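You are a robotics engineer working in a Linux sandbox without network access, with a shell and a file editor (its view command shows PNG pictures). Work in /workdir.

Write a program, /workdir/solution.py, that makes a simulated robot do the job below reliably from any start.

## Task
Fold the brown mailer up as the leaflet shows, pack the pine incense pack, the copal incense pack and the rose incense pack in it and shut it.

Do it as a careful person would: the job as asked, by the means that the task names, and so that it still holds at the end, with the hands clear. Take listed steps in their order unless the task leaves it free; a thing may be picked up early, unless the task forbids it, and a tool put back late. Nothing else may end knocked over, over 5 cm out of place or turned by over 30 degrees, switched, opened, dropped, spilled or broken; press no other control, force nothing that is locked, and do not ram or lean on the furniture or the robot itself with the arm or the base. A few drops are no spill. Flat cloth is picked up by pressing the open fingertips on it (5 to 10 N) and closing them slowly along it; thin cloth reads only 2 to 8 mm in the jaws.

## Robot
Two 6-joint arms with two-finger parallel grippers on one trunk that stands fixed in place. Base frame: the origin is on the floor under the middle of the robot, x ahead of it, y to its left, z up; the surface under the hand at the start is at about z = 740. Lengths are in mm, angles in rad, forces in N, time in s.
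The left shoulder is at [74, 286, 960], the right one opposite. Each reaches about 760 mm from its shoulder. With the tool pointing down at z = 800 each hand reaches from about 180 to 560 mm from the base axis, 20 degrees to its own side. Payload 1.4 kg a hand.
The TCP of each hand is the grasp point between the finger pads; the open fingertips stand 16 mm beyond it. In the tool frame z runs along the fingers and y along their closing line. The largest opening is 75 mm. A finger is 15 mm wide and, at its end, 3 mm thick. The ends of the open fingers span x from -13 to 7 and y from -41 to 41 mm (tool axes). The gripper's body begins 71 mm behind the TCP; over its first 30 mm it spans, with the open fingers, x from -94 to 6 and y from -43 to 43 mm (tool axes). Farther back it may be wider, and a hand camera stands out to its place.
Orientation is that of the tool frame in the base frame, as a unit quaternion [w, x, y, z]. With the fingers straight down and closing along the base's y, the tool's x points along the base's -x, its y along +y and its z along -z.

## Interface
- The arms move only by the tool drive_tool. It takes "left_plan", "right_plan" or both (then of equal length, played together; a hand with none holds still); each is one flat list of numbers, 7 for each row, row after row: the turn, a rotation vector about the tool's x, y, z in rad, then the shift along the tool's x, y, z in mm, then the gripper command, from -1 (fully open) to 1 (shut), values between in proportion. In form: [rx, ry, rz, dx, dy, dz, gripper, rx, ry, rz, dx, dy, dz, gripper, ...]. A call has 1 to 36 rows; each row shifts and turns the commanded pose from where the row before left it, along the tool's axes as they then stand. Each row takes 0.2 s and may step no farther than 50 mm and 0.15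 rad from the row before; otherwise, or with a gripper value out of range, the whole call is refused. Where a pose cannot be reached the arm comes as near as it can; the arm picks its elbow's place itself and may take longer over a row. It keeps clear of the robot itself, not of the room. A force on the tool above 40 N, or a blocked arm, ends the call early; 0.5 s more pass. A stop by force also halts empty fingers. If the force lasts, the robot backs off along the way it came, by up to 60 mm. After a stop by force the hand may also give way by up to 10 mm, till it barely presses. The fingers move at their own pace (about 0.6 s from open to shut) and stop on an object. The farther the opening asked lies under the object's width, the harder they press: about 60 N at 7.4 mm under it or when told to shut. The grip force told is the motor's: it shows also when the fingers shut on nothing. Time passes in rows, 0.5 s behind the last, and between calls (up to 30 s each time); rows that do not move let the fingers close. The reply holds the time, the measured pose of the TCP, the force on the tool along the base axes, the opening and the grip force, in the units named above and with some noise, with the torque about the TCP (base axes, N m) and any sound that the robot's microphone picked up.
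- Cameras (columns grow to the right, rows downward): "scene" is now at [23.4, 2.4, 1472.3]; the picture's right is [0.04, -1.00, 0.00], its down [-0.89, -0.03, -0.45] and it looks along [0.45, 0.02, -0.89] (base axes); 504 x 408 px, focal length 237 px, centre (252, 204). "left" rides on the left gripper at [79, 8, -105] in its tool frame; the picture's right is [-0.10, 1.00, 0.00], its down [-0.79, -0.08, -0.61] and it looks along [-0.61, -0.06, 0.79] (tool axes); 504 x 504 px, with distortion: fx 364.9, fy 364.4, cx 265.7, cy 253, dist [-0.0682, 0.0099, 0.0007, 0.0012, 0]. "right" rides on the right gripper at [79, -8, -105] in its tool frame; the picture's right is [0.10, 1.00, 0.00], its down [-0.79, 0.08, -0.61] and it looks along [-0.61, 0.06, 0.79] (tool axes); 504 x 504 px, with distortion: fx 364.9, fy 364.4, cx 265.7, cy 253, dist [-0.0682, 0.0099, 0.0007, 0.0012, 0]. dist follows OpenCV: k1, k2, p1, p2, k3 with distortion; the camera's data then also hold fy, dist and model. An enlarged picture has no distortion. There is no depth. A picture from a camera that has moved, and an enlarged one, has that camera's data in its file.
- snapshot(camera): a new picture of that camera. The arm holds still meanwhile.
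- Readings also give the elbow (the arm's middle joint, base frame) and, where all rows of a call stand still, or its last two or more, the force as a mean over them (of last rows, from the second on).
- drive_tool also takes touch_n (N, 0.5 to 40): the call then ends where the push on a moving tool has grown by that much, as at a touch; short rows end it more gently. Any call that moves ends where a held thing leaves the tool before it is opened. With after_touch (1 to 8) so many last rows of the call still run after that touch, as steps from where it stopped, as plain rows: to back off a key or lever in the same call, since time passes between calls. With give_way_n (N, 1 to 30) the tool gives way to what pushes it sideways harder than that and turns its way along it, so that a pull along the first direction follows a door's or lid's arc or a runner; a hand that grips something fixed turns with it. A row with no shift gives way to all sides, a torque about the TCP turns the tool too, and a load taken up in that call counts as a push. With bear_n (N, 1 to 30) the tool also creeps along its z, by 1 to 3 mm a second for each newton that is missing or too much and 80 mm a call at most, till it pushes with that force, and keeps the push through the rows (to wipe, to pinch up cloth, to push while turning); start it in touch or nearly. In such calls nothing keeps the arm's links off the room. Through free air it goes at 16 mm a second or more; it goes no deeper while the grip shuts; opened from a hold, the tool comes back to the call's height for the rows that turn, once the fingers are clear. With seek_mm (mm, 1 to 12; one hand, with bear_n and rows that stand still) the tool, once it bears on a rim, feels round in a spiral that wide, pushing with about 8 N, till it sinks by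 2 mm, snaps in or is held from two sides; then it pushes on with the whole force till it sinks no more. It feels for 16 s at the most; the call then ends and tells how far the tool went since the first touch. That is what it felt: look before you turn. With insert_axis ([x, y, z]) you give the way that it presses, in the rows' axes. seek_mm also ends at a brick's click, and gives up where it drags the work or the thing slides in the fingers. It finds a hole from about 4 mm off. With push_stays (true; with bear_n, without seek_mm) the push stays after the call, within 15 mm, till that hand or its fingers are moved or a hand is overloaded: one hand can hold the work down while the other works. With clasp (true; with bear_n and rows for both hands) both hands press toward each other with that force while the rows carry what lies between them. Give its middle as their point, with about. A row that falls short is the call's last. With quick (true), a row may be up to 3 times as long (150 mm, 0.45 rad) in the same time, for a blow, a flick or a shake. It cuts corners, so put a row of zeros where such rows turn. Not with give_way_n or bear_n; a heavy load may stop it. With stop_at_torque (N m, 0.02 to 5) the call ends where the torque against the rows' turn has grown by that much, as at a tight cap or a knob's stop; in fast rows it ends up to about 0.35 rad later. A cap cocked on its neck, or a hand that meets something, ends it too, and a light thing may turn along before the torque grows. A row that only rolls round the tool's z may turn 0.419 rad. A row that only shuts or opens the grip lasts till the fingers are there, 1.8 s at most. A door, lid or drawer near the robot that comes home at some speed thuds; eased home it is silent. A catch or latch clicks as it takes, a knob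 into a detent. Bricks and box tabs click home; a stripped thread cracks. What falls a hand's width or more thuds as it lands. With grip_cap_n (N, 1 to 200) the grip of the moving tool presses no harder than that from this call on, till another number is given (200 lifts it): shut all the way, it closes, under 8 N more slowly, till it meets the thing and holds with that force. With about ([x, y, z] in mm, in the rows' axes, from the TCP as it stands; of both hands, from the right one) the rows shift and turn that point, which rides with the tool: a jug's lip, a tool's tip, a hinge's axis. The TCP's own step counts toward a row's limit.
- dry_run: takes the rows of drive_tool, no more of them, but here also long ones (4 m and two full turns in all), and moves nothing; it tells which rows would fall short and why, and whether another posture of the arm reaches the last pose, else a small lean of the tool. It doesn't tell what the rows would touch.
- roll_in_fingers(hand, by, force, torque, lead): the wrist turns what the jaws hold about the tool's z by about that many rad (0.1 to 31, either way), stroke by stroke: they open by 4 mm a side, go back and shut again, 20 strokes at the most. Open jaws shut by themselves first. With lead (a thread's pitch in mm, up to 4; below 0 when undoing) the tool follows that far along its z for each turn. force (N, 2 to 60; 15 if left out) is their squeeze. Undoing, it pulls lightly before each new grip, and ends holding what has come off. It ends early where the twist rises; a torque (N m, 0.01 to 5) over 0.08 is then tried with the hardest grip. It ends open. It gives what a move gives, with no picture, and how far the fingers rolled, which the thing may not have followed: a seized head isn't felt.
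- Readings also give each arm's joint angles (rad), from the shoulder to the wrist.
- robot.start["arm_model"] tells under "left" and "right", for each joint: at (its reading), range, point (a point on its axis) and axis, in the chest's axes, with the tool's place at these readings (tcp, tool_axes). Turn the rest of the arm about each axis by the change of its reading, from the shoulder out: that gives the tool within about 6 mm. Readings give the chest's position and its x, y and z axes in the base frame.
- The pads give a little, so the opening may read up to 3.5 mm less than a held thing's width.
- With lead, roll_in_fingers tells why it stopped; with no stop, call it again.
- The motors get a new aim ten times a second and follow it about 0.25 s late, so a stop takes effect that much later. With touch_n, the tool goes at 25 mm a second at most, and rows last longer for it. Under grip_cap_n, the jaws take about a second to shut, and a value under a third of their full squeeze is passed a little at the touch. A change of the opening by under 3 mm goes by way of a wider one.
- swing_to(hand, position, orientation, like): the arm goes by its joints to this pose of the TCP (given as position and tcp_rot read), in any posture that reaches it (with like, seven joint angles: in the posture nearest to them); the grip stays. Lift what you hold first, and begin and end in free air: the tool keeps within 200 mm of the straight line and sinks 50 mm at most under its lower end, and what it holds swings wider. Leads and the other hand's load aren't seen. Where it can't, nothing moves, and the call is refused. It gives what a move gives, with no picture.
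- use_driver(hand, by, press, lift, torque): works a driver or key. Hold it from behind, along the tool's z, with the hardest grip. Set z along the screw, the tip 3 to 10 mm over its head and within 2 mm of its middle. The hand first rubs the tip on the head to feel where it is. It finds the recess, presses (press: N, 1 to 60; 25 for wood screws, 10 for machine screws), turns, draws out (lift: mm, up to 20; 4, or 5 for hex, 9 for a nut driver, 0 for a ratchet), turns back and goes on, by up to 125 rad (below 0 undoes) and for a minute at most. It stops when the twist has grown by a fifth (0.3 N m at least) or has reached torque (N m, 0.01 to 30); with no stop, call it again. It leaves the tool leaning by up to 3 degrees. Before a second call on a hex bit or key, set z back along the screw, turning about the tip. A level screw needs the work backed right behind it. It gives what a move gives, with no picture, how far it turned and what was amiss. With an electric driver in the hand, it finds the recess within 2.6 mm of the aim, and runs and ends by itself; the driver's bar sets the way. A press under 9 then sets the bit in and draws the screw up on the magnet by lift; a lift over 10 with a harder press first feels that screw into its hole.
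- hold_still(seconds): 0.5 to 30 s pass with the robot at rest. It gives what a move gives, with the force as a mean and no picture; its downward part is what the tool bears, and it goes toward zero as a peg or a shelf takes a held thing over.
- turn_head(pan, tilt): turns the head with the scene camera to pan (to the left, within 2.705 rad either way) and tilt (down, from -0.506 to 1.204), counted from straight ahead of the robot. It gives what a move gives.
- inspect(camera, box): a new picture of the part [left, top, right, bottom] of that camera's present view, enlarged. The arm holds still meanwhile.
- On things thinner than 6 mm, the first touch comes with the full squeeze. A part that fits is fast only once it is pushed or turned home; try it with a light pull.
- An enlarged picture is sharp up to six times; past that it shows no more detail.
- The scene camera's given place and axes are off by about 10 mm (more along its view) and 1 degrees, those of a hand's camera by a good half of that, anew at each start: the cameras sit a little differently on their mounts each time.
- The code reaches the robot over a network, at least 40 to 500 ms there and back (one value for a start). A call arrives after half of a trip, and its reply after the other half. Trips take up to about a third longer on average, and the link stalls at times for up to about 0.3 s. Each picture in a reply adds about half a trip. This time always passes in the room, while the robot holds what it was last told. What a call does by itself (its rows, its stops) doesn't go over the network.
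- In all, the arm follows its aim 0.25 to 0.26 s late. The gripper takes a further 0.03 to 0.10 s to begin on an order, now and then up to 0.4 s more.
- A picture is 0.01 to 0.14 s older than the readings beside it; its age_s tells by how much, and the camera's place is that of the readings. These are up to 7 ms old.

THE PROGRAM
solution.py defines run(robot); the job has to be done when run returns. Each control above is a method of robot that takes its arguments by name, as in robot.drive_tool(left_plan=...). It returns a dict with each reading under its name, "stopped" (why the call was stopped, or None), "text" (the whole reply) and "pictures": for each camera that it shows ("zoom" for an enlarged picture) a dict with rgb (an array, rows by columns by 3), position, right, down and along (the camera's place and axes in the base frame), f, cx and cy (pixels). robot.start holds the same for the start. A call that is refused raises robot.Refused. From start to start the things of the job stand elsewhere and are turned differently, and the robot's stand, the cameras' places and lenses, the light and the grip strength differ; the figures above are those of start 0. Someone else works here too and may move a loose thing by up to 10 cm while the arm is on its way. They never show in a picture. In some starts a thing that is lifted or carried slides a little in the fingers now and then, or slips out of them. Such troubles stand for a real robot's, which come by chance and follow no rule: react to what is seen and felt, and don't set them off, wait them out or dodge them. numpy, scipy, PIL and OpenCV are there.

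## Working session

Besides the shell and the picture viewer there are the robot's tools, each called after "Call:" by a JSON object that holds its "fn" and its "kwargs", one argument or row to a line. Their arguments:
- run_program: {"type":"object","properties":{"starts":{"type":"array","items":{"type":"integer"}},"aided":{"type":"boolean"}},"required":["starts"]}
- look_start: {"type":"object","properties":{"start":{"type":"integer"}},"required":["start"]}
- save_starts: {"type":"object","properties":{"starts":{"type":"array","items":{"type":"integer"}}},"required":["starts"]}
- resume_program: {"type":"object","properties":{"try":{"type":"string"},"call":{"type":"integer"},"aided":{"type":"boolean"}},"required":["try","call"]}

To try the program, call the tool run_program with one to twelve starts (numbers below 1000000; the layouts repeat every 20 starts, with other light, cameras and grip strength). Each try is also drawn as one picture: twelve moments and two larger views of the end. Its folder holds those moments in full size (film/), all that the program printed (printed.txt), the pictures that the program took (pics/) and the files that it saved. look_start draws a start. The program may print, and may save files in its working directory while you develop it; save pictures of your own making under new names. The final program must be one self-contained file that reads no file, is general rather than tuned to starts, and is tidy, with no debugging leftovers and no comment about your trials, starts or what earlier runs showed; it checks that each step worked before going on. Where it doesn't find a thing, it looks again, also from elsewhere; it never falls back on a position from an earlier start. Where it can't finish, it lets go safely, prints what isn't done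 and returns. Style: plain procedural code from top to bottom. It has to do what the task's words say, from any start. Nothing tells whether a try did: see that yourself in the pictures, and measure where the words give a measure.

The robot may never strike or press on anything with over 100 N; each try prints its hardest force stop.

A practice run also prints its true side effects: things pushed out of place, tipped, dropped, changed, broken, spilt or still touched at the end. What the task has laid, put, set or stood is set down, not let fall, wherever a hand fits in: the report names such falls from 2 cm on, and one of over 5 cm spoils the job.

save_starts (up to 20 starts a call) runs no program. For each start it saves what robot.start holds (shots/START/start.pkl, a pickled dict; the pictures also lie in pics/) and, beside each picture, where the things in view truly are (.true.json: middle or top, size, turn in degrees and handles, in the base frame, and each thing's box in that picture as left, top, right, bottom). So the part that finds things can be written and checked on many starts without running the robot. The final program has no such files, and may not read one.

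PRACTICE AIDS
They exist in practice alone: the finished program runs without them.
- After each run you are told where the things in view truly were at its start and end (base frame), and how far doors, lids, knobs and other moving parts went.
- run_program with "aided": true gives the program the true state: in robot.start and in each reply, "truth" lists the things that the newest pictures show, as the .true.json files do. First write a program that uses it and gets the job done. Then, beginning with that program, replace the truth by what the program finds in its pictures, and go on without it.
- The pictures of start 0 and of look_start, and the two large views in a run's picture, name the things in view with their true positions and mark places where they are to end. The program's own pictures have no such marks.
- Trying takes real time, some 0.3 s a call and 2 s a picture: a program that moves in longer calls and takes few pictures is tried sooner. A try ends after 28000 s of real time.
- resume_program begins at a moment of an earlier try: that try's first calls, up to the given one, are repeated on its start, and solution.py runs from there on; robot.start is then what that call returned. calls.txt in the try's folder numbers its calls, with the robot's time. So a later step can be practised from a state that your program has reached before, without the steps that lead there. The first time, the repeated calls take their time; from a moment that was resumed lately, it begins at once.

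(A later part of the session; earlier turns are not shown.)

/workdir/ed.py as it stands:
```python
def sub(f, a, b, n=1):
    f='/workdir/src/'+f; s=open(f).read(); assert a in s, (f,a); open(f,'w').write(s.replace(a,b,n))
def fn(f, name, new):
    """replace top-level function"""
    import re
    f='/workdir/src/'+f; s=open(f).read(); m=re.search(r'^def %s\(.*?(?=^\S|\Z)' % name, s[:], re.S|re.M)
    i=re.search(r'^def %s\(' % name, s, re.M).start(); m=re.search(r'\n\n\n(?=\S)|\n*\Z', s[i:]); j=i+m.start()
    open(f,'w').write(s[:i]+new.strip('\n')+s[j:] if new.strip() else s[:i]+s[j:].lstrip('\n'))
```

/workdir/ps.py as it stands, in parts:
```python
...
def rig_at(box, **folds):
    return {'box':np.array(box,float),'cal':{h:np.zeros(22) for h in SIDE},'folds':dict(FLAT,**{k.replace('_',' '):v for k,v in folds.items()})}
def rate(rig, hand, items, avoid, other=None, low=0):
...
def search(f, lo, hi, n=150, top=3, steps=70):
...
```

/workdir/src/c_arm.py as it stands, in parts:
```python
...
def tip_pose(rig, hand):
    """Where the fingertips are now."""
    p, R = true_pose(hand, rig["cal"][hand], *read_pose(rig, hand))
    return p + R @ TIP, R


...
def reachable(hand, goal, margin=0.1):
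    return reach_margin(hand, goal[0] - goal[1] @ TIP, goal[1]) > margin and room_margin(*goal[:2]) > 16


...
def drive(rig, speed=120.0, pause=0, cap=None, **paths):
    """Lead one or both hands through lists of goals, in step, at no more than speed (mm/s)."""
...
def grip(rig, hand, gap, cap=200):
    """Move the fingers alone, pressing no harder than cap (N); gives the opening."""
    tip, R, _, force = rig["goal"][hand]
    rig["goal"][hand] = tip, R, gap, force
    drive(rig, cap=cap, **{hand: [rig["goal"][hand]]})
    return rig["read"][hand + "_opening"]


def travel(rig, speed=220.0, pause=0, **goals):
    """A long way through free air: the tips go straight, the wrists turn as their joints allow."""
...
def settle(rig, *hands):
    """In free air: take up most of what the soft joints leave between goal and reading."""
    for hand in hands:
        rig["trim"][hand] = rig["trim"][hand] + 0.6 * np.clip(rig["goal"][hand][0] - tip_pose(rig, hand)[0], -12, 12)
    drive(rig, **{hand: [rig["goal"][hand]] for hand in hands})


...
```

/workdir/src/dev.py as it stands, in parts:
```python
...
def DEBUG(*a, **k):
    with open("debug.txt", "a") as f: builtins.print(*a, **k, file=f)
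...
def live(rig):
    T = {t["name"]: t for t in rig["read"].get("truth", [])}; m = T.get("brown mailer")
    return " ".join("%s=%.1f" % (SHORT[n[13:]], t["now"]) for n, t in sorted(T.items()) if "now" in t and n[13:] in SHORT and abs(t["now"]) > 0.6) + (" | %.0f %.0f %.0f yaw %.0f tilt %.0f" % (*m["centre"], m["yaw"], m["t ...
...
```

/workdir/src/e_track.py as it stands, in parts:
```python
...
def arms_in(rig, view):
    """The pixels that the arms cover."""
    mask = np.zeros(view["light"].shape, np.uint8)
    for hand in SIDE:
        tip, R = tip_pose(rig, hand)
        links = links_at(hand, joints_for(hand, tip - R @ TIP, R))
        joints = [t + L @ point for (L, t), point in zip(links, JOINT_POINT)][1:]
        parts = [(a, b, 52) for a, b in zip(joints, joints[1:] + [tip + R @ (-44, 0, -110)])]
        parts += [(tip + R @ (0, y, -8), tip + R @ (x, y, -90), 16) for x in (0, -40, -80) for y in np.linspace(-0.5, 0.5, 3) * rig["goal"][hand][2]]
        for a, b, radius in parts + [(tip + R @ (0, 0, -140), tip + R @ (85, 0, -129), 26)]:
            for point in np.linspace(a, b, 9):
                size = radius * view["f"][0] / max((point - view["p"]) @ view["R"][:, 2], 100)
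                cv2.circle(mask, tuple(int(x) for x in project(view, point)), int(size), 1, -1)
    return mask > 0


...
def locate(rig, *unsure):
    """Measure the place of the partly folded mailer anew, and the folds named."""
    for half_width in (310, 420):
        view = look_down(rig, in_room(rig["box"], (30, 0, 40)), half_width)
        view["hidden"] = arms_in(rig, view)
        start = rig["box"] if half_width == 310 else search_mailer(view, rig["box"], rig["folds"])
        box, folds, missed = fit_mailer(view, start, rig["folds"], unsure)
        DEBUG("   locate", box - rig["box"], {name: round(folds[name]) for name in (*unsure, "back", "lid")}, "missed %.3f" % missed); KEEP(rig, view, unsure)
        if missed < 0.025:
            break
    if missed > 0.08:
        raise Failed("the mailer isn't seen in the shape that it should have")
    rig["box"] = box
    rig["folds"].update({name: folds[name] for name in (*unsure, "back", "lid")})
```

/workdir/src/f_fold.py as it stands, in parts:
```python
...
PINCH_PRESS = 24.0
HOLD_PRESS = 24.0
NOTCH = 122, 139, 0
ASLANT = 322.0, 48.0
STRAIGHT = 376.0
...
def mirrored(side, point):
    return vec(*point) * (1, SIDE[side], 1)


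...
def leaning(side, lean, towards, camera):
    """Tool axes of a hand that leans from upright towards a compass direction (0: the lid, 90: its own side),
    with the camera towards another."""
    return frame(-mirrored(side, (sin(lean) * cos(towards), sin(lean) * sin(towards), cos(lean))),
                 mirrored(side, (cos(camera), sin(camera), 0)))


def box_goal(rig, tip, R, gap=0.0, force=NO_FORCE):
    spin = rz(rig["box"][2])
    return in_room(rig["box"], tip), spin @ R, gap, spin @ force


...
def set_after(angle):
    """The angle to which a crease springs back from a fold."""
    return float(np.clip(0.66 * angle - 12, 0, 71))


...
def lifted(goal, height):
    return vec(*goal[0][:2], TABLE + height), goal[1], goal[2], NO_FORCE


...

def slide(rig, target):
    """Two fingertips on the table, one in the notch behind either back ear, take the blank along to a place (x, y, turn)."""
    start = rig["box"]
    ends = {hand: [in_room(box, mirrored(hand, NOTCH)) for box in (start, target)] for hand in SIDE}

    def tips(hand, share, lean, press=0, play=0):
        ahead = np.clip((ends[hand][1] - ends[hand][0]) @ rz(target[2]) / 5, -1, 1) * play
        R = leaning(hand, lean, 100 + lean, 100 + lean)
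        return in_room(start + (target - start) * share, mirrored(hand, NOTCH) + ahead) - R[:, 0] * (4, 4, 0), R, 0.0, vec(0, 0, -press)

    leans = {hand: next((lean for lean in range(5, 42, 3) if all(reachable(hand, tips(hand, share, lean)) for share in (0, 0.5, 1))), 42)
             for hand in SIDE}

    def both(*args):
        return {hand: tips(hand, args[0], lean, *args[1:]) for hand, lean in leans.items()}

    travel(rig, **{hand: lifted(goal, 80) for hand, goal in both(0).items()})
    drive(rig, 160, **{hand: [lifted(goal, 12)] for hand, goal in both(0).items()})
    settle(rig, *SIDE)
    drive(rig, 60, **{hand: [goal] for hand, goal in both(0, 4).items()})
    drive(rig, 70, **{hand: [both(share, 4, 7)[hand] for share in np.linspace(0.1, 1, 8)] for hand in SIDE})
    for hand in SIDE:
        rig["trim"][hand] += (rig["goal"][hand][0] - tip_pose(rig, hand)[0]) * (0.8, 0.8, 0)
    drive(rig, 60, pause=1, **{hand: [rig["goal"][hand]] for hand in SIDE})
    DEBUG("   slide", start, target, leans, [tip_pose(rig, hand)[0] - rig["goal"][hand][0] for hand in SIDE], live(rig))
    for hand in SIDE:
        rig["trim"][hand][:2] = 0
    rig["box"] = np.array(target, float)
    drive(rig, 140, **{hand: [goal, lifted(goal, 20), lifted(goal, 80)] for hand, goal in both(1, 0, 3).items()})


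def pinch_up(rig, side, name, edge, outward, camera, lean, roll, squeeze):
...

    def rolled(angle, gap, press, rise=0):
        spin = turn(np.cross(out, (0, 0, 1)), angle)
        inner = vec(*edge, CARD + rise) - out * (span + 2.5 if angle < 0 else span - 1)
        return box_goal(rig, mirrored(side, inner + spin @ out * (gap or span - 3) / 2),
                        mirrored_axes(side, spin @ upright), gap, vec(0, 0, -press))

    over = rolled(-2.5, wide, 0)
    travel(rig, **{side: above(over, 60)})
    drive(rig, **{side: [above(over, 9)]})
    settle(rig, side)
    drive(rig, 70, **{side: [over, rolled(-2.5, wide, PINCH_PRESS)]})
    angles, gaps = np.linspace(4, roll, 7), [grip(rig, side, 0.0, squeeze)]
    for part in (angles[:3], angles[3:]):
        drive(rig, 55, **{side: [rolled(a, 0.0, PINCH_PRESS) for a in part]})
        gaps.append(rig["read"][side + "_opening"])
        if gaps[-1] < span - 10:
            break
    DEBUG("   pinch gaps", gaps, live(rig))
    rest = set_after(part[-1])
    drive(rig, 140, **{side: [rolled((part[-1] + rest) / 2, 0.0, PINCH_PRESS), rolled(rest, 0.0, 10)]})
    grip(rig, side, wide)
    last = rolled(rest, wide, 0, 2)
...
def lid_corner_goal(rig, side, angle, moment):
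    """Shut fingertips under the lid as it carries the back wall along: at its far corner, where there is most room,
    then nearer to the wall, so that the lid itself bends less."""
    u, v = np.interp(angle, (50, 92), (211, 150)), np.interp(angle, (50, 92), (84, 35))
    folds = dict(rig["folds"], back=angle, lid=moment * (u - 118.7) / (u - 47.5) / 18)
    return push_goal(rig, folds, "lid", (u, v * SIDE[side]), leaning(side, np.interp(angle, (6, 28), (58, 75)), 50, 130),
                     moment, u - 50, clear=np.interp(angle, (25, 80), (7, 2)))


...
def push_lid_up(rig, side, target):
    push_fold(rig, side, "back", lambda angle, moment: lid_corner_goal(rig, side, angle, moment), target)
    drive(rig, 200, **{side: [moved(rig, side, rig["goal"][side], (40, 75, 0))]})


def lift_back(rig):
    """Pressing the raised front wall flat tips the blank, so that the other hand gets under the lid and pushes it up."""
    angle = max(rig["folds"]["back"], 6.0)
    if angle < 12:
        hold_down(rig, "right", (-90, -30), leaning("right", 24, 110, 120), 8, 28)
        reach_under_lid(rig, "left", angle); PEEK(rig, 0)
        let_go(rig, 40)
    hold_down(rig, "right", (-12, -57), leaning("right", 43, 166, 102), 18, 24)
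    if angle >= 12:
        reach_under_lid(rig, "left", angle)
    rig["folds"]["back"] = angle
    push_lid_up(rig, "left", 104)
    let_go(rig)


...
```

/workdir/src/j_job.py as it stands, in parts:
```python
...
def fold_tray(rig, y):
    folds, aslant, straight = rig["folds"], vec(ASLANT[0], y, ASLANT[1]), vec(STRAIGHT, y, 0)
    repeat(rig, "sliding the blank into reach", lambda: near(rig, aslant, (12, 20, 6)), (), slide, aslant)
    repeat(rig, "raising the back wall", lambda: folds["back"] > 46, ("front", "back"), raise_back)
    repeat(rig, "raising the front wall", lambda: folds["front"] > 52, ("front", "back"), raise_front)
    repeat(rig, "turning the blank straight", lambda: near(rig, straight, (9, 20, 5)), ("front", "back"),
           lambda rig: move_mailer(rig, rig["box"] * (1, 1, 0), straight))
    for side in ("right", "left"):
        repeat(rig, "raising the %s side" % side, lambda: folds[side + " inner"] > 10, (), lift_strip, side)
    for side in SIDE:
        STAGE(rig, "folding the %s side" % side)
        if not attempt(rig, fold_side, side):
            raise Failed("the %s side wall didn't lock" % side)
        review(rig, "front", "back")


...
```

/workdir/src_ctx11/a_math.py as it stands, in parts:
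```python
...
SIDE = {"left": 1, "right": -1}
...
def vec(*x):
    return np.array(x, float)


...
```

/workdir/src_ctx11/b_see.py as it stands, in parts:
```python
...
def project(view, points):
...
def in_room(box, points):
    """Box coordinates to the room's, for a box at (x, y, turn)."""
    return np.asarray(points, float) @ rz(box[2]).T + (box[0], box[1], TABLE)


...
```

```bash
cd /workdir; for s in 3 1 12 17 5; do echo "--- $s"; cut -c1-200 runs/068_start$s/debug.txt; done
```

```text
--- 3
== room 0s call 0
   packs [ 405.5 -310.7    2.1] 0.81 [456.2 315.3  18.4] 0.76 [ 541.9 -224.3   11.8] 0.70
   locate [-0.1 -0.2 -0. ] {'back': 0, 'lid': 1} missed 0.000
   plan 20.0 [array([284., 396.,  30.]), array([ 584., -248.,   30.])]
   pack [456.2 315.3  18.4] 0 [ 2.3 -1.1 -0.2] 0.79
   pack [ 541.9 -224.3   11.8] 16 [ 4.5  1.8 -0.3] 0.58
   packs [ 404.  -311.2    1.8] 0.71 [280.  395.2  28.9] 0.81 [ 578.8 -249.6   30.3] 0.62
   locate [ 0. -0. -0.] {'back': 0, 'lid': 1} missed 0.000
== sliding the blank into reach 43s call 30
   slide [370.7  -9.5  -2.1] [322.  20.  48.] {'left': 5, 'right': 17} [array([-0.5,  1. ,  1.4]), array([9.1, 9.1, 2. ])]  | 342 46 742 yaw -50 tilt 0
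   locate [ 19.2  24.4 -11.1] {'back': -1, 'lid': 1} missed 0.039
   locate [ 19.6  24.2 -11. ] {'back': 0, 'lid': 1} missed 0.037
   true  | 333 44 742 yaw -54 tilt 0 | mine [341.6  44.2  37. ]
== sliding the blank into reach 62s call 40
   slide [341.6  44.2  37. ] [322.  20.  48.] {'left': 5, 'right': 20} [array([8.6, 1.7, 1.5]), array([ 14. , -11.8,   0.8])]  | 327 15 742 yaw -46 tilt 0
   locate [12.7 -4.9 -2.7] {'back': 0, 'lid': 1} missed 0.090
   locate [13.  -5.1 -2.7] {'back': 0, 'lid': 1} missed 0.087
EXC Failed("the mailer isn't seen in the shape that it should have") [('sliding the blank into reach', 61.5)] ['do_job:1839', 'fold_tray:1775', 'repeat:1706', 'review:1695', 'locate:869']
--- 1
== room 0s call 0
   packs [ 418.6 -251.1   -9.8] 0.82 [352.  394.4  15. ] 0.79 [ 470.1 -155.2    6.8] 0.70
   locate [ 0.2 -0.3  0. ] {'back': 0, 'lid': 1} missed 0.036
   locate [ 0.2 -0.2  0. ] {'back': 0, 'lid': 0} missed 0.033
   plan 60.0 [array([ 564., -212.,   30.]), array([292., 460.,  15.]), array([ 524., -164.,   30.])]
   pack [ 418.6 -251.1   -9.8] 12 [7.4 1.  0.5] 0.68
   pack [352.  394.4  15. ] 0 [ 3.6 -1.7  0. ] 0.80
   pack [ 470.1 -155.2    6.8] 8 [ 4.3  2.  -0.5] 0.58
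   packs [ 560.7 -219.6   28.7] 0.82 [289.2 459.9  14.5] 0.78 [ 518.6 -168.    31.8] 0.66
   locate [-0.1 -0.  -0. ] {'back': 0, 'lid': 1} missed 0.036
   locate [-0.1 -0.1  0. ] {'back': 0, 'lid': 1} missed 0.033
== sliding the blank into reach 66s call 44
   slide [284.5  71.7  -7.6] [322.  60.  48.] {'left': 5, 'right': 23} [array([-0.8,  1.1,  1.6]), array([19.1, 12.9, 20.7])]  | 347 54 742 yaw -44 tilt 0
   locate [17.7 -2.6 -0.4] {'back': 0, 'lid': 1} missed 0.044
   locate [18.1 -2.5 -0.4] {'back': 0, 'lid': 0} missed 0.042
   true  | 348 54 742 yaw -43 tilt 0 | mine [340.1  57.5  47.6]
== sliding the blank into reach 88s call 54
   slide [340.1  57.5  47.6] [322.  60.  48.] {'left': 5, 'right': 26} [array([ 6. , -2.9,  1.9]), array([ 3.9, -1.9,  1.7])]  | 335 53 742 yaw -43 tilt 0
   locate [ 3.2 -4.1 -0.8] {'back': 0, 'lid': 1} missed 0.072
   locate [ 3.2 -4.1 -0.7] {'back': 0, 'lid': 0} missed 0.070
   true  | 334 53 742 yaw -43 tilt 0 | mine [325.2  55.9  47.3]
== raising the back wall 107s call 64
   pinch gaps [60.5, 32.7]  | 332 51 742 yaw -44 tilt 0
   locate [-10.  -14.2  -1.1] {'front': -3, 'back': -2, 'lid': 2} missed 0.091
   locate [-10.3 -14.5  -1.2] {'front': 1, 'back': 0, 'lid': 0} missed 0.091
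EXC Failed("the mailer isn't seen in the shape that it should have") [('raising the back wall', 106.8)] ['do_job:1839', 'fold_tray:1776', 'repeat:1706', 'review:1695', 'locate:869']
--- 12
== room 0s call 0
   packs [ 454.9 -367.3    0.2] 0.88 [349.4 269.3   4.7] 0.82 [ 466.6 -281.4   20.3] 0.69
   locate [-0.2 -0.1  0.1] {'back': 0, 'lid': 0} missed 0.205
   locate [ 0.1 -0.   0. ] {'back': 0, 'lid': 0} missed 0.203
EXC Failed("the mailer isn't seen in the shape that it should have") [('room', 0.0)] ['do_job:1839', 'make_room:1722', 'locate:869']
--- 17
== room 0s call 0
   packs [ 543.9 -470.2  -20. ] 0.63 [408.1 181.1 -20.3] 0.78 [ 512.  -363.3    0. ] 0.69
   locate [ 0.2  0.1 -0.1] {'back': 0, 'lid': 1} missed 0.014
   plan -60.0 [array([252., 264.,   0.]), array([ 576., -372.,   30.])]
   pack [408.1 181.1 -20.3] -12 [-0.5 -0.1 -0.2] 0.80
   pack [ 512.  -363.3    0. ] 16 [ 6.3  3.4 -0.5] 0.56
   packs [255.6 263.2  -0.6] 0.77 [ 543.8 -470.5  -19.7] 0.61 [ 571.6 -374.5   30.6] 0.43
   locate [-0.2  0.   0. ] {'back': 0, 'lid': 2} missed 0.014
== sliding the blank into reach 47s call 30
   slide [ 301.8 -193.8   13.2] [322. -60.  48.] {'left': 5, 'right': 5} [array([-4.3,  7.2,  1.4]), array([  5.3, -10.8,   0.9])] Rbe=1.0 | 348 -22 742 yaw -56 tilt 0
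   locate [ 16.5  39.5 -14.9] {'back': 0, 'lid': 1} missed 0.009
   true Lbe=1.2 | 349 -17 742 yaw -56 tilt 0 | mine [338.5 -20.5  33.1]
== sliding the blank into reach 68s call 39
   slide [338.5 -20.5  33.1] [322. -60.  48.] {'left': 5, 'right': 5} [array([ 8. , -2.3,  3.8]), array([  8.2, -11.9,   0.9])] Rbe=0.9 Rw=1.2 | 329 -53 742 yaw -45 tilt 0
   locate [-3.7  3.7 -3.6] {'back': 0, 'lid': 1} missed 0.078
   locate [-3.6  3.6 -3.6] {'back': 0, 'lid': 0} missed 0.089
EXC Failed("the mailer isn't seen in the shape that it should have") [('sliding the blank into reach', 68.1)] ['do_job:1839', 'fold_tray:1775', 'repeat:1706', 'review:1695', 'locate:869']
--- 5
== room 0s call 0
   packs [ 432.3 -271.6    4.2] 0.88 [406.3 343.3  27.6] 0.68 [ 538.6 -180.4   15.8] 0.67 [167.  509.2  70. ] 0.28 [ 646.5 -562.4  -25.4] 0.39
   locate [-0.1 -0.1 -0.1] {'back': 0, 'lid': 1} missed 0.005
   plan 20.0 [array([ 560., -256.,   30.]), array([292., 404.,  15.]), array([ 540., -196.,   30.])]
   pack [ 432.3 -271.6    4.2] 12 [ 3.9  2.5 -0.5] 0.74
   pack [406.3 343.3  27.6] 0 [ 3.6 -1.1 -0.5] 0.78
   pack [ 538.6 -180.4   15.8] 8 [ 3.5  1.3 -0.5] 0.61
   packs [ 556.9 -261.6   30. ] 0.83 [287.6 402.3  14.8] 0.72 [ 536.6 -193.5   31.5] 0.63 [167.  509.2  70. ] 0.28 [ 645.6 -562.   -25.6] 0.40
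   locate [ 0. -0.  0.] {'back': 0, 'lid': 0} missed 0.005
== sliding the blank into reach 59s call 42
   slide [329.1  65.6  25.2] [322.  20.  48.] {'left': 5, 'right': 17} [array([ 4.9, -0.3,  2.2]), array([ 1.4, -5.1,  1.7])]  | 334 23 742 yaw -42 tilt 0
   locate [ 4.  -3.  -0.3] {'back': 0, 'lid': 1} missed 0.083
   locate [ 4.3 -3.1 -0.3] {'back': 0, 'lid': 0} missed 0.080
EXC Failed("the mailer isn't seen in the shape that it should have") [('sliding the blank into reach', 58.8)] ['do_job:1839', 'fold_tray:1775', 'repeat:1706', 'review:1695', 'locate:869']
```

```bash
cd /workdir && cut -c1-220 runs/068_start7/debug.txt
```

```text
== room 0s call 0
   packs [ 522.9 -315.7    0. ] 0.81 [395.3 333.4  10. ] 0.75 [ 605.1 -215.5   25.3] 0.68
   locate [-0.1 -0.1  0. ] {'back': 0, 'lid': 1} missed 0.001
   plan 20.0 [array([260., 392.,  30.])]
   pack [395.3 333.4  10. ] -4 [ 1.4 -1.7 -0.2] 0.79
   packs [ 522.9 -316.     0. ] 0.81 [260.3 392.2  30. ] 0.81 [ 605.3 -215.9   25.3] 0.69
   locate [-0. -0. -0.] {'back': 0, 'lid': 2} missed 0.001
== sliding the blank into reach 25s call 18
   slide [359.5   1.4  -3.3] [322.  20.  48.] {'left': 5, 'right': 17} [array([0.6, 2.9, 1.8]), array([ 7.9, -7. , -1.9])]  | 346 49 742 yaw -53 tilt 0
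   locate [ 18.3  27.1 -12.1] {'back': -1, 'lid': 1} missed 0.020
   true  | 345 49 742 yaw -53 tilt 0 | mine [340.3  47.1  35.9]
== sliding the blank into reach 43s call 27
   slide [340.3  47.1  35.9] [322.  20.  48.] {'left': 5, 'right': 17} [array([ 6.5, -0.6,  2. ]), array([  9.9, -12. ,   0.9])]  | 338 17 742 yaw -45 tilt 0
   locate [10.8 -4.2 -3.1] {'back': 0, 'lid': 1} missed 0.070
   locate [11.  -4.6 -3. ] {'back': -1, 'lid': 1} missed 0.068
   true  | 338 18 742 yaw -44 tilt 0 | mine [333.   15.4  45. ]
== raising the back wall 59s call 37
   pinch gaps [63.4, 63.4, 63.4] F=41.2 | 336 16 741 yaw -45 tilt 0
      live F=9.5 | 336 16 750 yaw -45 tilt 10
   push back short -3.9 miss [ 3.5 -2.8  2.2] [2.6, 2.0, 0.2] [-3. -3. -2.]
      live B=105.2 F=12.1 LID=5.0 TUCK=1.0 | 335 15 741 yaw -45 tilt 0
   locate [-2.6 -1.8 -0. ] {'front': 12, 'back': 47, 'lid': 0} missed 0.062
   locate [-2.4 -1.9 -0. ] {'front': 12, 'back': 46, 'lid': 1} missed 0.065
   true TUCK=0.9 | 336 16 741 yaw -44 tilt 0 | mine [330.6  13.4  45. ]
== raising the front wall 120s call 68
   push front short -13.3 miss [-12.7   2.8  -7.3] [-7.8, -5.3, 0.0] [5. 5. 0.]
      live B=45.6 F=98.5 LID=0.9 | 336 16 741 yaw -44 tilt 0
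   push front short -22.5 miss [-25.6   5.3  -8.9] [-8.3, -5.6, 1.6] [ 6.7  6.7 -3.5]
      live B=45.2 F=125.9 LID=0.8 | 336 16 741 yaw -44 tilt 0
   locate [-0.1  0.1  0.1] {'front': 63, 'back': 46, 'lid': 0} missed 0.056
   locate [ 0.4  0.1 -0. ] {'front': 62, 'back': 46, 'lid': 0} missed 0.058
   true TUCK=0.9 | 336 16 742 yaw -44 tilt 0 | mine [331.   13.5  45. ]
== turning the blank straight 157s call 91
   box [333.5  14.1  44.8] 2.9 B=42.8 F=89.1 | 339 17 741 yaw -45 tilt 0
   box [375.3  19.7  -0.1] 2.6 B=42.7 F=89.0 | 380 23 741 yaw -90 tilt 0
   locate [ 2.2  0.7 -0.3] {'front': 62, 'back': 45, 'lid': -1} missed 0.000
   true  | 383 23 742 yaw -90 tilt 0 | mine [377.5  20.4  -0.4]
== raising the right side 186s call 104
   pinch gaps [67.8, 67.2, 65.0] B=42.4 F=62.4 Ri=49.8 | 382 22 742 yaw -90 tilt 0
   locate [ 0.  -1.7  0. ] {'back': 45, 'lid': -2} missed 0.000
   true Ri=15.6 Rt=-1.7 | 383 22 742 yaw -90 tilt 0 | mine [377.5  18.7  -0.4]
== raising the left side 211s call 116
   pinch gaps [65.3, 65.3, 65.0] F=62.3 Li=50.3 | 382 24 742 yaw -90 tilt 0
   locate [-0.8  2.7 -0.1] {'back': 45, 'lid': -3} missed 0.000
   true Li=15.7 Lt=-1.6 Ri=15.8 Rt=-1.5 | 382 24 742 yaw -90 tilt 0 | mine [376.8  21.4  -0.5]
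== folding the left side 234s call 128
   push left back ear short -6.4 miss [1.8 6.3 4.3] [-1.8, 3.7, 0.8] [ 0.9 -5.  -0.9]
      live B=42.4 F=62.2 Lbe=113.7 Li=15.7 Lt=-1.5 | 382 24 741 yaw -90 tilt 0
   push left front ear short -4.1 miss [5.6 3.9 0. ] [0.8, 2.4, 0.2] [-1.2 -5.  -0.6]
      live B=41.5 F=57.5 Lbe=56.4 Lfe=109.9 Li=15.7 Lt=-1.5 | 382 24 741 yaw -90 tilt 0
   locate [ 0.1  0.5 -0.2] {'left back ear': 59, 'left front ear': 64, 'front': 57, 'back': 45, 'lid': -3} missed 0.015
   true B=41.5 F=57.2 Lbe=56.3 Lfe=54.4 Rt=-1.4 | 382 24 741 yaw -90 tilt 0 | mine [376.9  22.   -0.6]
   roll miss [ 2.4  1.7 -6.8] B=40.6 F=53.7 Lbe=89.8 Lfe=89.5 Li=128.0 Lo=90.2 Lt=47.3 | 382 24 741 yaw -90 tilt 0
   press 20 [-32.7 110.2  13.3] [-3.3, 0.2, 21.4] B=40.6 F=53.7 Lbe=89.4 Lfe=89.4 Li=114.8 Lo=89.9 Lt=65.1 | 382 25 741 yaw -90 tilt 0
   press 26 [-22.9 115.    5. ] [-8.0, -3.6, 27.6] B=40.6 F=53.7 Lbe=88.7 Lfe=88.8 Li=85.8 Lo=89.1 Lt=94.6 | 382 25 742 yaw -90 tilt 0
   locate [-18.6  86.1 -11.1] {'front': 73, 'back': 92, 'lid': -19} missed 0.151
   locate [  0.1 118.4 -14.7] {'front': 71, 'back': -29, 'lid': 19} missed 0.055
   true Lbe=88.3 Lfe=88.5 Li=87.7 Lo=88.7 Lt=91.7 | 341 139 773 yaw -103 tilt 41 | mine [377.  140.4 -15.4]
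== folding the right side 295s call 163
   !! 310s stopped in row 5 (right hand): the force on the tool passed its limit at 40 N (the readings are from after the stop); the commanded pose is now the measured one
STOPPED fold_side stopped in row 5 (right hand): the force on the tool passed its limit at 40 N (the readings are from after the stop); the commanded pose is now the measured one
 left aim [ 0. 25.  6.] at [ 1.3 27.1  7.5] F [0.1, 0.4, 3.5] gap 0.0 stopped in row 5 (right hand): the force on the tool passed its limit at 40 N (the readings are from after the stop); the commanded pose is now the me
 right aim [  73.5 -176.7    5.6] at [  73.5 -176.7    5.6] F [2.1, -0.1, -0.1] gap 0.0 stopped in row 5 (right hand): the force on the tool passed its limit at 40 N (the readings are from after the stop); the commanded 
EXC Failed("the right side wall didn't lock") [('folding the right side', 295.1)] ['do_job:1839', 'fold_tray:1785']
```

```bash
cd /workdir && cat lg.py; python3 lg.py 068_start1 112 128 | cut -c1-230; python3 lg.py 068_start7 64 78 | cut -c1-230
```

```text
import pickle,sys,numpy as np,runpy,glob
G=runpy.run_path('solution.py')
np.set_printoptions(precision=0,suppress=True,linewidth=200)
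run=sys.argv[1]; a,b=float(sys.argv[2]),float(sys.argv[3])
rig=pickle.load(open(sorted(p for p in glob.glob('runs/%s/*.pkl'%run) if p.split('/')[-1] not in ('log.pkl','kept.pkl','true.pkl'))[0] if len(sys.argv)<5 else sys.argv[4],'rb'))[0]
for i,row in enumerate(pickle.load(open('runs/%s/log.pkl'%run,'rb'))):
    k,r,aim,goal=row[:4]; box=row[4] if len(row)>4 else rig['box']
    if not a<=r['time']<=b: continue
    o='%.1f'%r['time']; S=G['rz'](-box[2])
    for h in ('left','right'):
        if h+'_plan' in k:
            p,R=G['tip_pose']({'cal':rig['cal'],'read':r},h); g=goal[h]
            o+=' | %s n%d %s miss %s rot %s F %s gap %.0f'%(h[0],len(k[h+'_plan'])//7,G['in_box'](box,g[0]),S@(p-g[0]),S@np.degrees(G['rotvec'](R@g[1].T)),S@np.array(r[h+'_force']),r[h+'_opening'])
    print(o.replace('. ',' ').replace('.]',']').replace('  ',' '),row[5] if len(row)>5 else '')
113.5 | l n12 [-87 -48 60] miss [0 4 4] rot [0 0 0] F [ 2 7 -1] gap 75  | 334 53 742 yaw -43 tilt 0
114.9 | l n3 [-85 -58  9] miss [-2 2 4] rot [ 0 -0 0] F [0 0 1] gap 75  | 334 53 742 yaw -43 tilt 0
115.9 | l n1 [-85 -58  9] miss [-1 1 -0] rot [ 0 -0 0] F [1 3 1] gap 75  | 334 53 742 yaw -43 tilt 0
118.1 | l n7 [-84 -60  1] miss [-3 4 -2] rot [ 1 1 -0] F [ 0 2 24] gap 74  | 334 53 742 yaw -43 tilt 0
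123.9 | l n1 [-84 -60  1] miss [-5 5 -2] rot [ 1 0 -1] F [-2 -0 24] gap 60  | 332 52 742 yaw -44 tilt 0
127.0 | l n6 [-82 -60 12] miss [ 7 3 -7] rot [ 1 -2 -0] F [-2 0 23] gap 33  | 332 51 742 yaw -44 tilt 0
64.7 | l n12 [-87 -48 60] miss [0 3 1] rot [ 0 0 -0] F [2 7 0] gap 75  | 338 18 742 yaw -44 tilt 0
65.8 | l n3 [-85 -58  9] miss [-2 4 1] rot [ 0 0 -0] F [1 2 1] gap 75  | 338 18 742 yaw -44 tilt 0
66.7 | l n1 [-85 -58  9] miss [ 0 -0 0] rot [ 0 -0 -0] F [1 8 1] gap 75  | 338 18 742 yaw -44 tilt 0
68.8 | l n7 [-84 -60  1] miss [-1 3 -1] rot [ 1 0 -0] F [-1 0 23] gap 75  | 338 18 741 yaw -44 tilt 0
74.3 | l n1 [-84 -60  1] miss [-3 4 -2] rot [ 1 0 -0] F [-2 -1 23] gap 63  | 336 16 742 yaw -45 tilt 0
76.2 | l n6 [-82 -60 12] miss [-2 5 -3] rot [ 1 -3 -1] F [-4 -0 24] gap 63 F=15.3 | 336 16 741 yaw -45 tilt 0
```

```bash
cd /workdir && cat > t.py <<'EOF'
from ps import *
def f(x):
    o={}
    for y in (-60,0,70):
        rig=rig_at((326,y,47),front=12)
        hold=box_goal(rig,(x[3],x[4],6),leaning("right",x[0],x[1],x[2]),0.,vec(0,0,-18))
        items=[(hold,dict(rig['folds'],back=b,lid=l)) for b,l in ((118,4),(104,5))]
        r=rate(rig,'right',items,['tuck','lid','right wing','back','right back ear'],other=lid_corner_goal(rig,'left',118,400)); r.pop('pack')
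        o={k:min(v,o.get(k,99)) for k,v in r.items()}
    return o
print(f((43,166,102,-12,-57)),f((44,138,108,-9,-85)))
search(f,(25,80,40,-12,-95),(48,200,200,10,0),n=150,top=3,steps=80)
EOF
python3 t.py
```

```text
{'plate': np.float64(12.611851579644963), 'reach': np.float64(34.46331697013943), 'table': np.float64(18.782334860586843), 'avoid': np.float64(-31.59739724967349), 'arms': np.float64(54.7449003716946)} {'plate': np.float64(82.84375769749619), 'reach': np.float64(19.805501750014624), 'table': np.float64(17.992951006081285), 'avoid': np.float64(-5.04462769521047), 'arms': np.float64(98.21418475342232)}
-4 [ 48. 147. 182.  -9. -93.] {'plate': 82, 'reach': 86, 'table': 16, 'avoid': -4, 'arms': 99}
-3 [ 43. 140. 130.  -9. -94.] {'plate': 99, 'reach': 75, 'table': 20, 'avoid': -3, 'arms': 99}
-5 [ 28.  80. 126.   4. -51.] {'plate': 99, 'reach': 35, 'table': 25, 'avoid': -5, 'arms': 50}
```

```bash
cd /workdir && python3 - <<'EOF'
from ed import *
sub('e_track.py','''    """The pixels that the arms cover."""
    mask = np.zeros(view["light"].shape, np.uint8)
''','''    """The pixels that the arms and their plate cover."""
    plate = project(view, np.array([(x, y, 852) for x, y in ((172, -450), (172, 450), (40, 450), (40, -450))], float))
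    mask = cv2.fillPoly(np.zeros(view["light"].shape, np.uint8), [plate.astype(np.int32)], 1)
''')
sub('e_track.py','if missed > 0.08:','if missed > 0.045:')
fn('f_fold.py','slide','''
def slide(rig, target):
    """Two fingertips on the table, one in the notch behind either back ear, take the blank along to a place (x, y, turn)."""
    start = rig["box"]

    def place(share):
        return start + (target - start) * (share ** (2.0 if target[0] > start[0] else 0.6), share, share)

    def tips(hand, share, lean, press=0, pull=0, out=0):
        notch, R = mirrored(hand, (NOTCH[0], NOTCH[1] + out, 0)), leaning(hand, lean, 100 + lean, 100 + lean)
        ahead = in_room(place(share), notch) - in_room(place(max(share - 0.1, 0)), notch)
        ahead /= max(np.linalg.norm(ahead), 0.7)
        return in_room(place(share), notch) + ahead * pull * 1.3 - R[:, 0] * (4, 4, 0), R, 0.0, ahead * pull - (0, 0, press)

    leans = {hand: next((lean for lean in range(5, 42, 3) if all(reachable(hand, tips(hand, share, lean), 0.28) for share in (0, 0.5, 1))), 42)
             for hand in SIDE}

    def both(share, *args):
        return {hand: tips(hand, share, lean, *args) for hand, lean in leans.items()}

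    travel(rig, **{hand: lifted(goal, 80) for hand, goal in both(0, 0, 0, 14).items()})
    drive(rig, 160, **{hand: [lifted(goal, 12)] for hand, goal in both(0, 0, 0, 14).items()})
    settle(rig, *SIDE)
    drive(rig, 60, **{hand: [both(0, 4, 0, 14)[hand], both(0, 4, 0, -3)[hand]] for hand in SIDE})
    drive(rig, 70, pause=1, **{hand: [both(share, 4, 3.2, -3)[hand] for share in np.linspace(0.1, 1, 8)] for hand in SIDE})
    DEBUG("   slide", start, target, leans, [tip_pose(rig, hand)[0] - rig["goal"][hand][0] for hand in SIDE], live(rig))
    rig["box"] = np.array(target, float)
    drive(rig, 140, **{hand: [goal, lifted(goal, 20), lifted(goal, 80)] for hand, goal in both(1, 0, 1, 4).items()})
''')
sub('f_fold.py','NOTCH = 122, 139, 0\nASLANT = 322.0','NOTCH = 122, 131\nASLANT = 320.0')
sub('f_fold.py','''    def rolled(angle, gap, press, rise=0):''','''    def rolled(angle, gap, press, rise=0, inwards=0):''')
sub('f_fold.py','''gap, vec(0, 0, -press))

    over = rolled(-2.5''','''gap, mirrored(side, -inwards * out - (0, 0, press)))

    over = rolled(-2.5''')
sub('f_fold.py','''[over, rolled(-2.5, wide, PINCH_PRESS)]''','''[over, rolled(-2.5, wide, PINCH_PRESS), rolled(-2.5, wide, PINCH_PRESS, 0, 4)]''')
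sub('f_fold.py','''        drive(rig, 55, **{side: [rolled(a, 0.0, PINCH_PRESS) for a in part]})''','''        drive(rig, 55, **{side: [rolled(a, 0.0, PINCH_PRESS - 3) for a in part]})''')
sub('f_fold.py','''(211, 150)), np.interp(angle, (50, 92), (84, 35))''','''(211, 145)), np.interp(angle, (35, 95), (84, -15))''')
sub('f_fold.py','''(-12, -57), leaning("right", 43, 166, 102), 18, 24)''','''(-9, -88), leaning("right", 43, 140, 130), 19, 24)''')
sub('f_fold.py','push_lid_up(rig, "left", 104)','push_lid_up(rig, "left", 117)')
sub('f_fold.py','''    return float(np.clip(0.66 * angle - 12, 0, 71))''','''    return float(np.clip(min(0.66 * angle - 12, 0.5 * angle - 2), 0, 71))''')
sub('c_arm.py','''    drive(rig, cap=cap, **{hand: [rig["goal"][hand]]})''','''    drive(rig, cap=cap, pause=1, **{hand: [rig["goal"][hand]]})''')
sub('j_job.py','folds["back"] > 46','folds["back"] > 50')
sub('j_job.py','(12, 20, 6)','(16, 20, 6)')
EOF
sed -n '/^def grip/,/^def travel/p' src/c_arm.py; python3 lg.py 068_start7 125 150 | cut -c1-250
```

```text
def grip(rig, hand, gap, cap=200):
    """Move the fingers alone, pressing no harder than cap (N); gives the opening."""
    tip, R, _, force = rig["goal"][hand]
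    rig["goal"][hand] = tip, R, gap, force
    drive(rig, cap=cap, pause=1, **{hand: [rig["goal"][hand]]})
    return rig["read"][hand + "_opening"]


def travel(rig, speed=220.0, pause=0, **goals):
125.3 | l n3 [235 236 200] miss [1 0 0] rot [ 0 0 -0] F [ 1 -0 1] gap 0 | r n3 [-246 -245 160] miss [-1 1 2] rot [-1 -0 0] F [-0 1 -0] gap 0 TUCK=0.9 | 336 16 741 yaw -44 tilt 0
127.9 | l n9 [ 15 20 190] miss [ 2 1 -0] rot [0 0 0] F [-0 -4 2] gap 0 B=45.6 F=12.1 LID=1.0 TUCK=0.9 | 336 16 741 yaw -44 tilt 0
130.1 | l n8 [15 20 14] miss [-0 2 4] rot [0 0 0] F [0 0 2] gap 0 B=45.6 F=12.1 LID=1.0 | 336 16 741 yaw -44 tilt 0
130.8 | l n1 [15 20 14] miss [-0 2 -1] rot [0 0 0] F [-1 3 2] gap 0 B=45.6 F=12.1 LID=1.0 | 336 16 741 yaw -44 tilt 0
132.8 | l n7 [15 20 6] miss [-0 8 -3] rot [ 2 -0 -0] F [ 1 1 26] gap 0 B=45.6 F=12.1 LID=0.9 | 336 16 741 yaw -44 tilt 0
135.1 | r n8 [-129 -74 100] miss [0 0 0] rot [0 0 0] F [ 1 -1 -1] gap 0 B=45.6 F=12.1 LID=0.9 | 336 16 741 yaw -44 tilt 0
136.2 | r n3 [-129 -74  18] miss [ 2 -1 3] rot [-0 -0 -0] F [-0 -1 1] gap 0 B=45.6 F=12.1 LID=0.9 | 336 16 741 yaw -44 tilt 0
137.1 | r n1 [-129 -74  18] miss [-0 0 1] rot [ 0 -0 -0] F [-0 0 2] gap 0 B=45.6 F=12.1 LID=0.9 | 336 16 741 yaw -44 tilt 0
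137.8 | r n1 [-129 -74  4] miss [ 1 -0 1] rot [-0 -0 -0] F [-1 -1 1] gap 0 B=45.6 F=12.1 LID=0.9 | 336 16 741 yaw -44 tilt 0
140.7 | l n11 [15 20 6] miss [-3 9 -6] rot [ 2 0 -0] F [ 4 4 26] gap 0 | r n11 [-52 -74 61] miss [13 -3 7] rot [-0 -3 -0] F [-9 2 0] gap 0 B=45.6 F=98.5 LID=0.9 | 336 16 741 yaw -44 tilt 0
141.9 | l n3 [15 20 6] miss [ 1 9 -6] rot [ 2 -0 0] F [ 0 3 26] gap 0 | r n3 [-100 -74  35] miss [-2 2 -2] rot [-0 -0 -0] F [ 4 -1 -1] gap 0 B=45.6 F=47.3 LID=0.9 | 336 16 741 yaw -44 tilt 0
143.1 | r n3 [-110 -74 100] miss [-3 3 -3] rot [-0 0 -0] F [-1 -0 -4] gap 0 B=45.6 F=47.3 LID=0.9 | 336 16 741 yaw -44 tilt 0
144.3 | r n3 [-108 -74 100] miss [-1 1 0] rot [-0 -0 0] F [-2 0 -0] gap 0 B=45.6 F=47.3 LID=0.9 | 336 16 741 yaw -44 tilt 0
145.3 | r n2 [-108 -74  45] miss [2 0 4] rot [-0 -0 -0] F [-0 0 2] gap 0 B=45.6 F=47.3 LID=0.9 | 336 16 741 yaw -44 tilt 0
146.1 | r n1 [-108 -74  45] miss [-0 -0 -0] rot [-0 -0 -0] F [ 1 -1 1] gap 0 B=45.6 F=47.3 LID=0.9 | 336 16 741 yaw -44 tilt 0
146.9 | r n1 [-108 -74  31] miss [-0 -0 1] rot [-0 -0 -0] F [2 0 1] gap 0 B=45.6 F=47.3 LID=0.9 | 336 16 741 yaw -44 tilt 0
149.3 | l n9 [15 20 6] miss [-4 9 -6] rot [ 2 0 -1] F [ 5 2 25] gap 0 | r n9 [-35 -74 48] miss [26 -5 9] rot [-1 -6 -0] F [-10  2  2] gap 0 B=45.2 F=125.9 LID=0.8 | 336 16 741 yaw -44 tilt 0
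```

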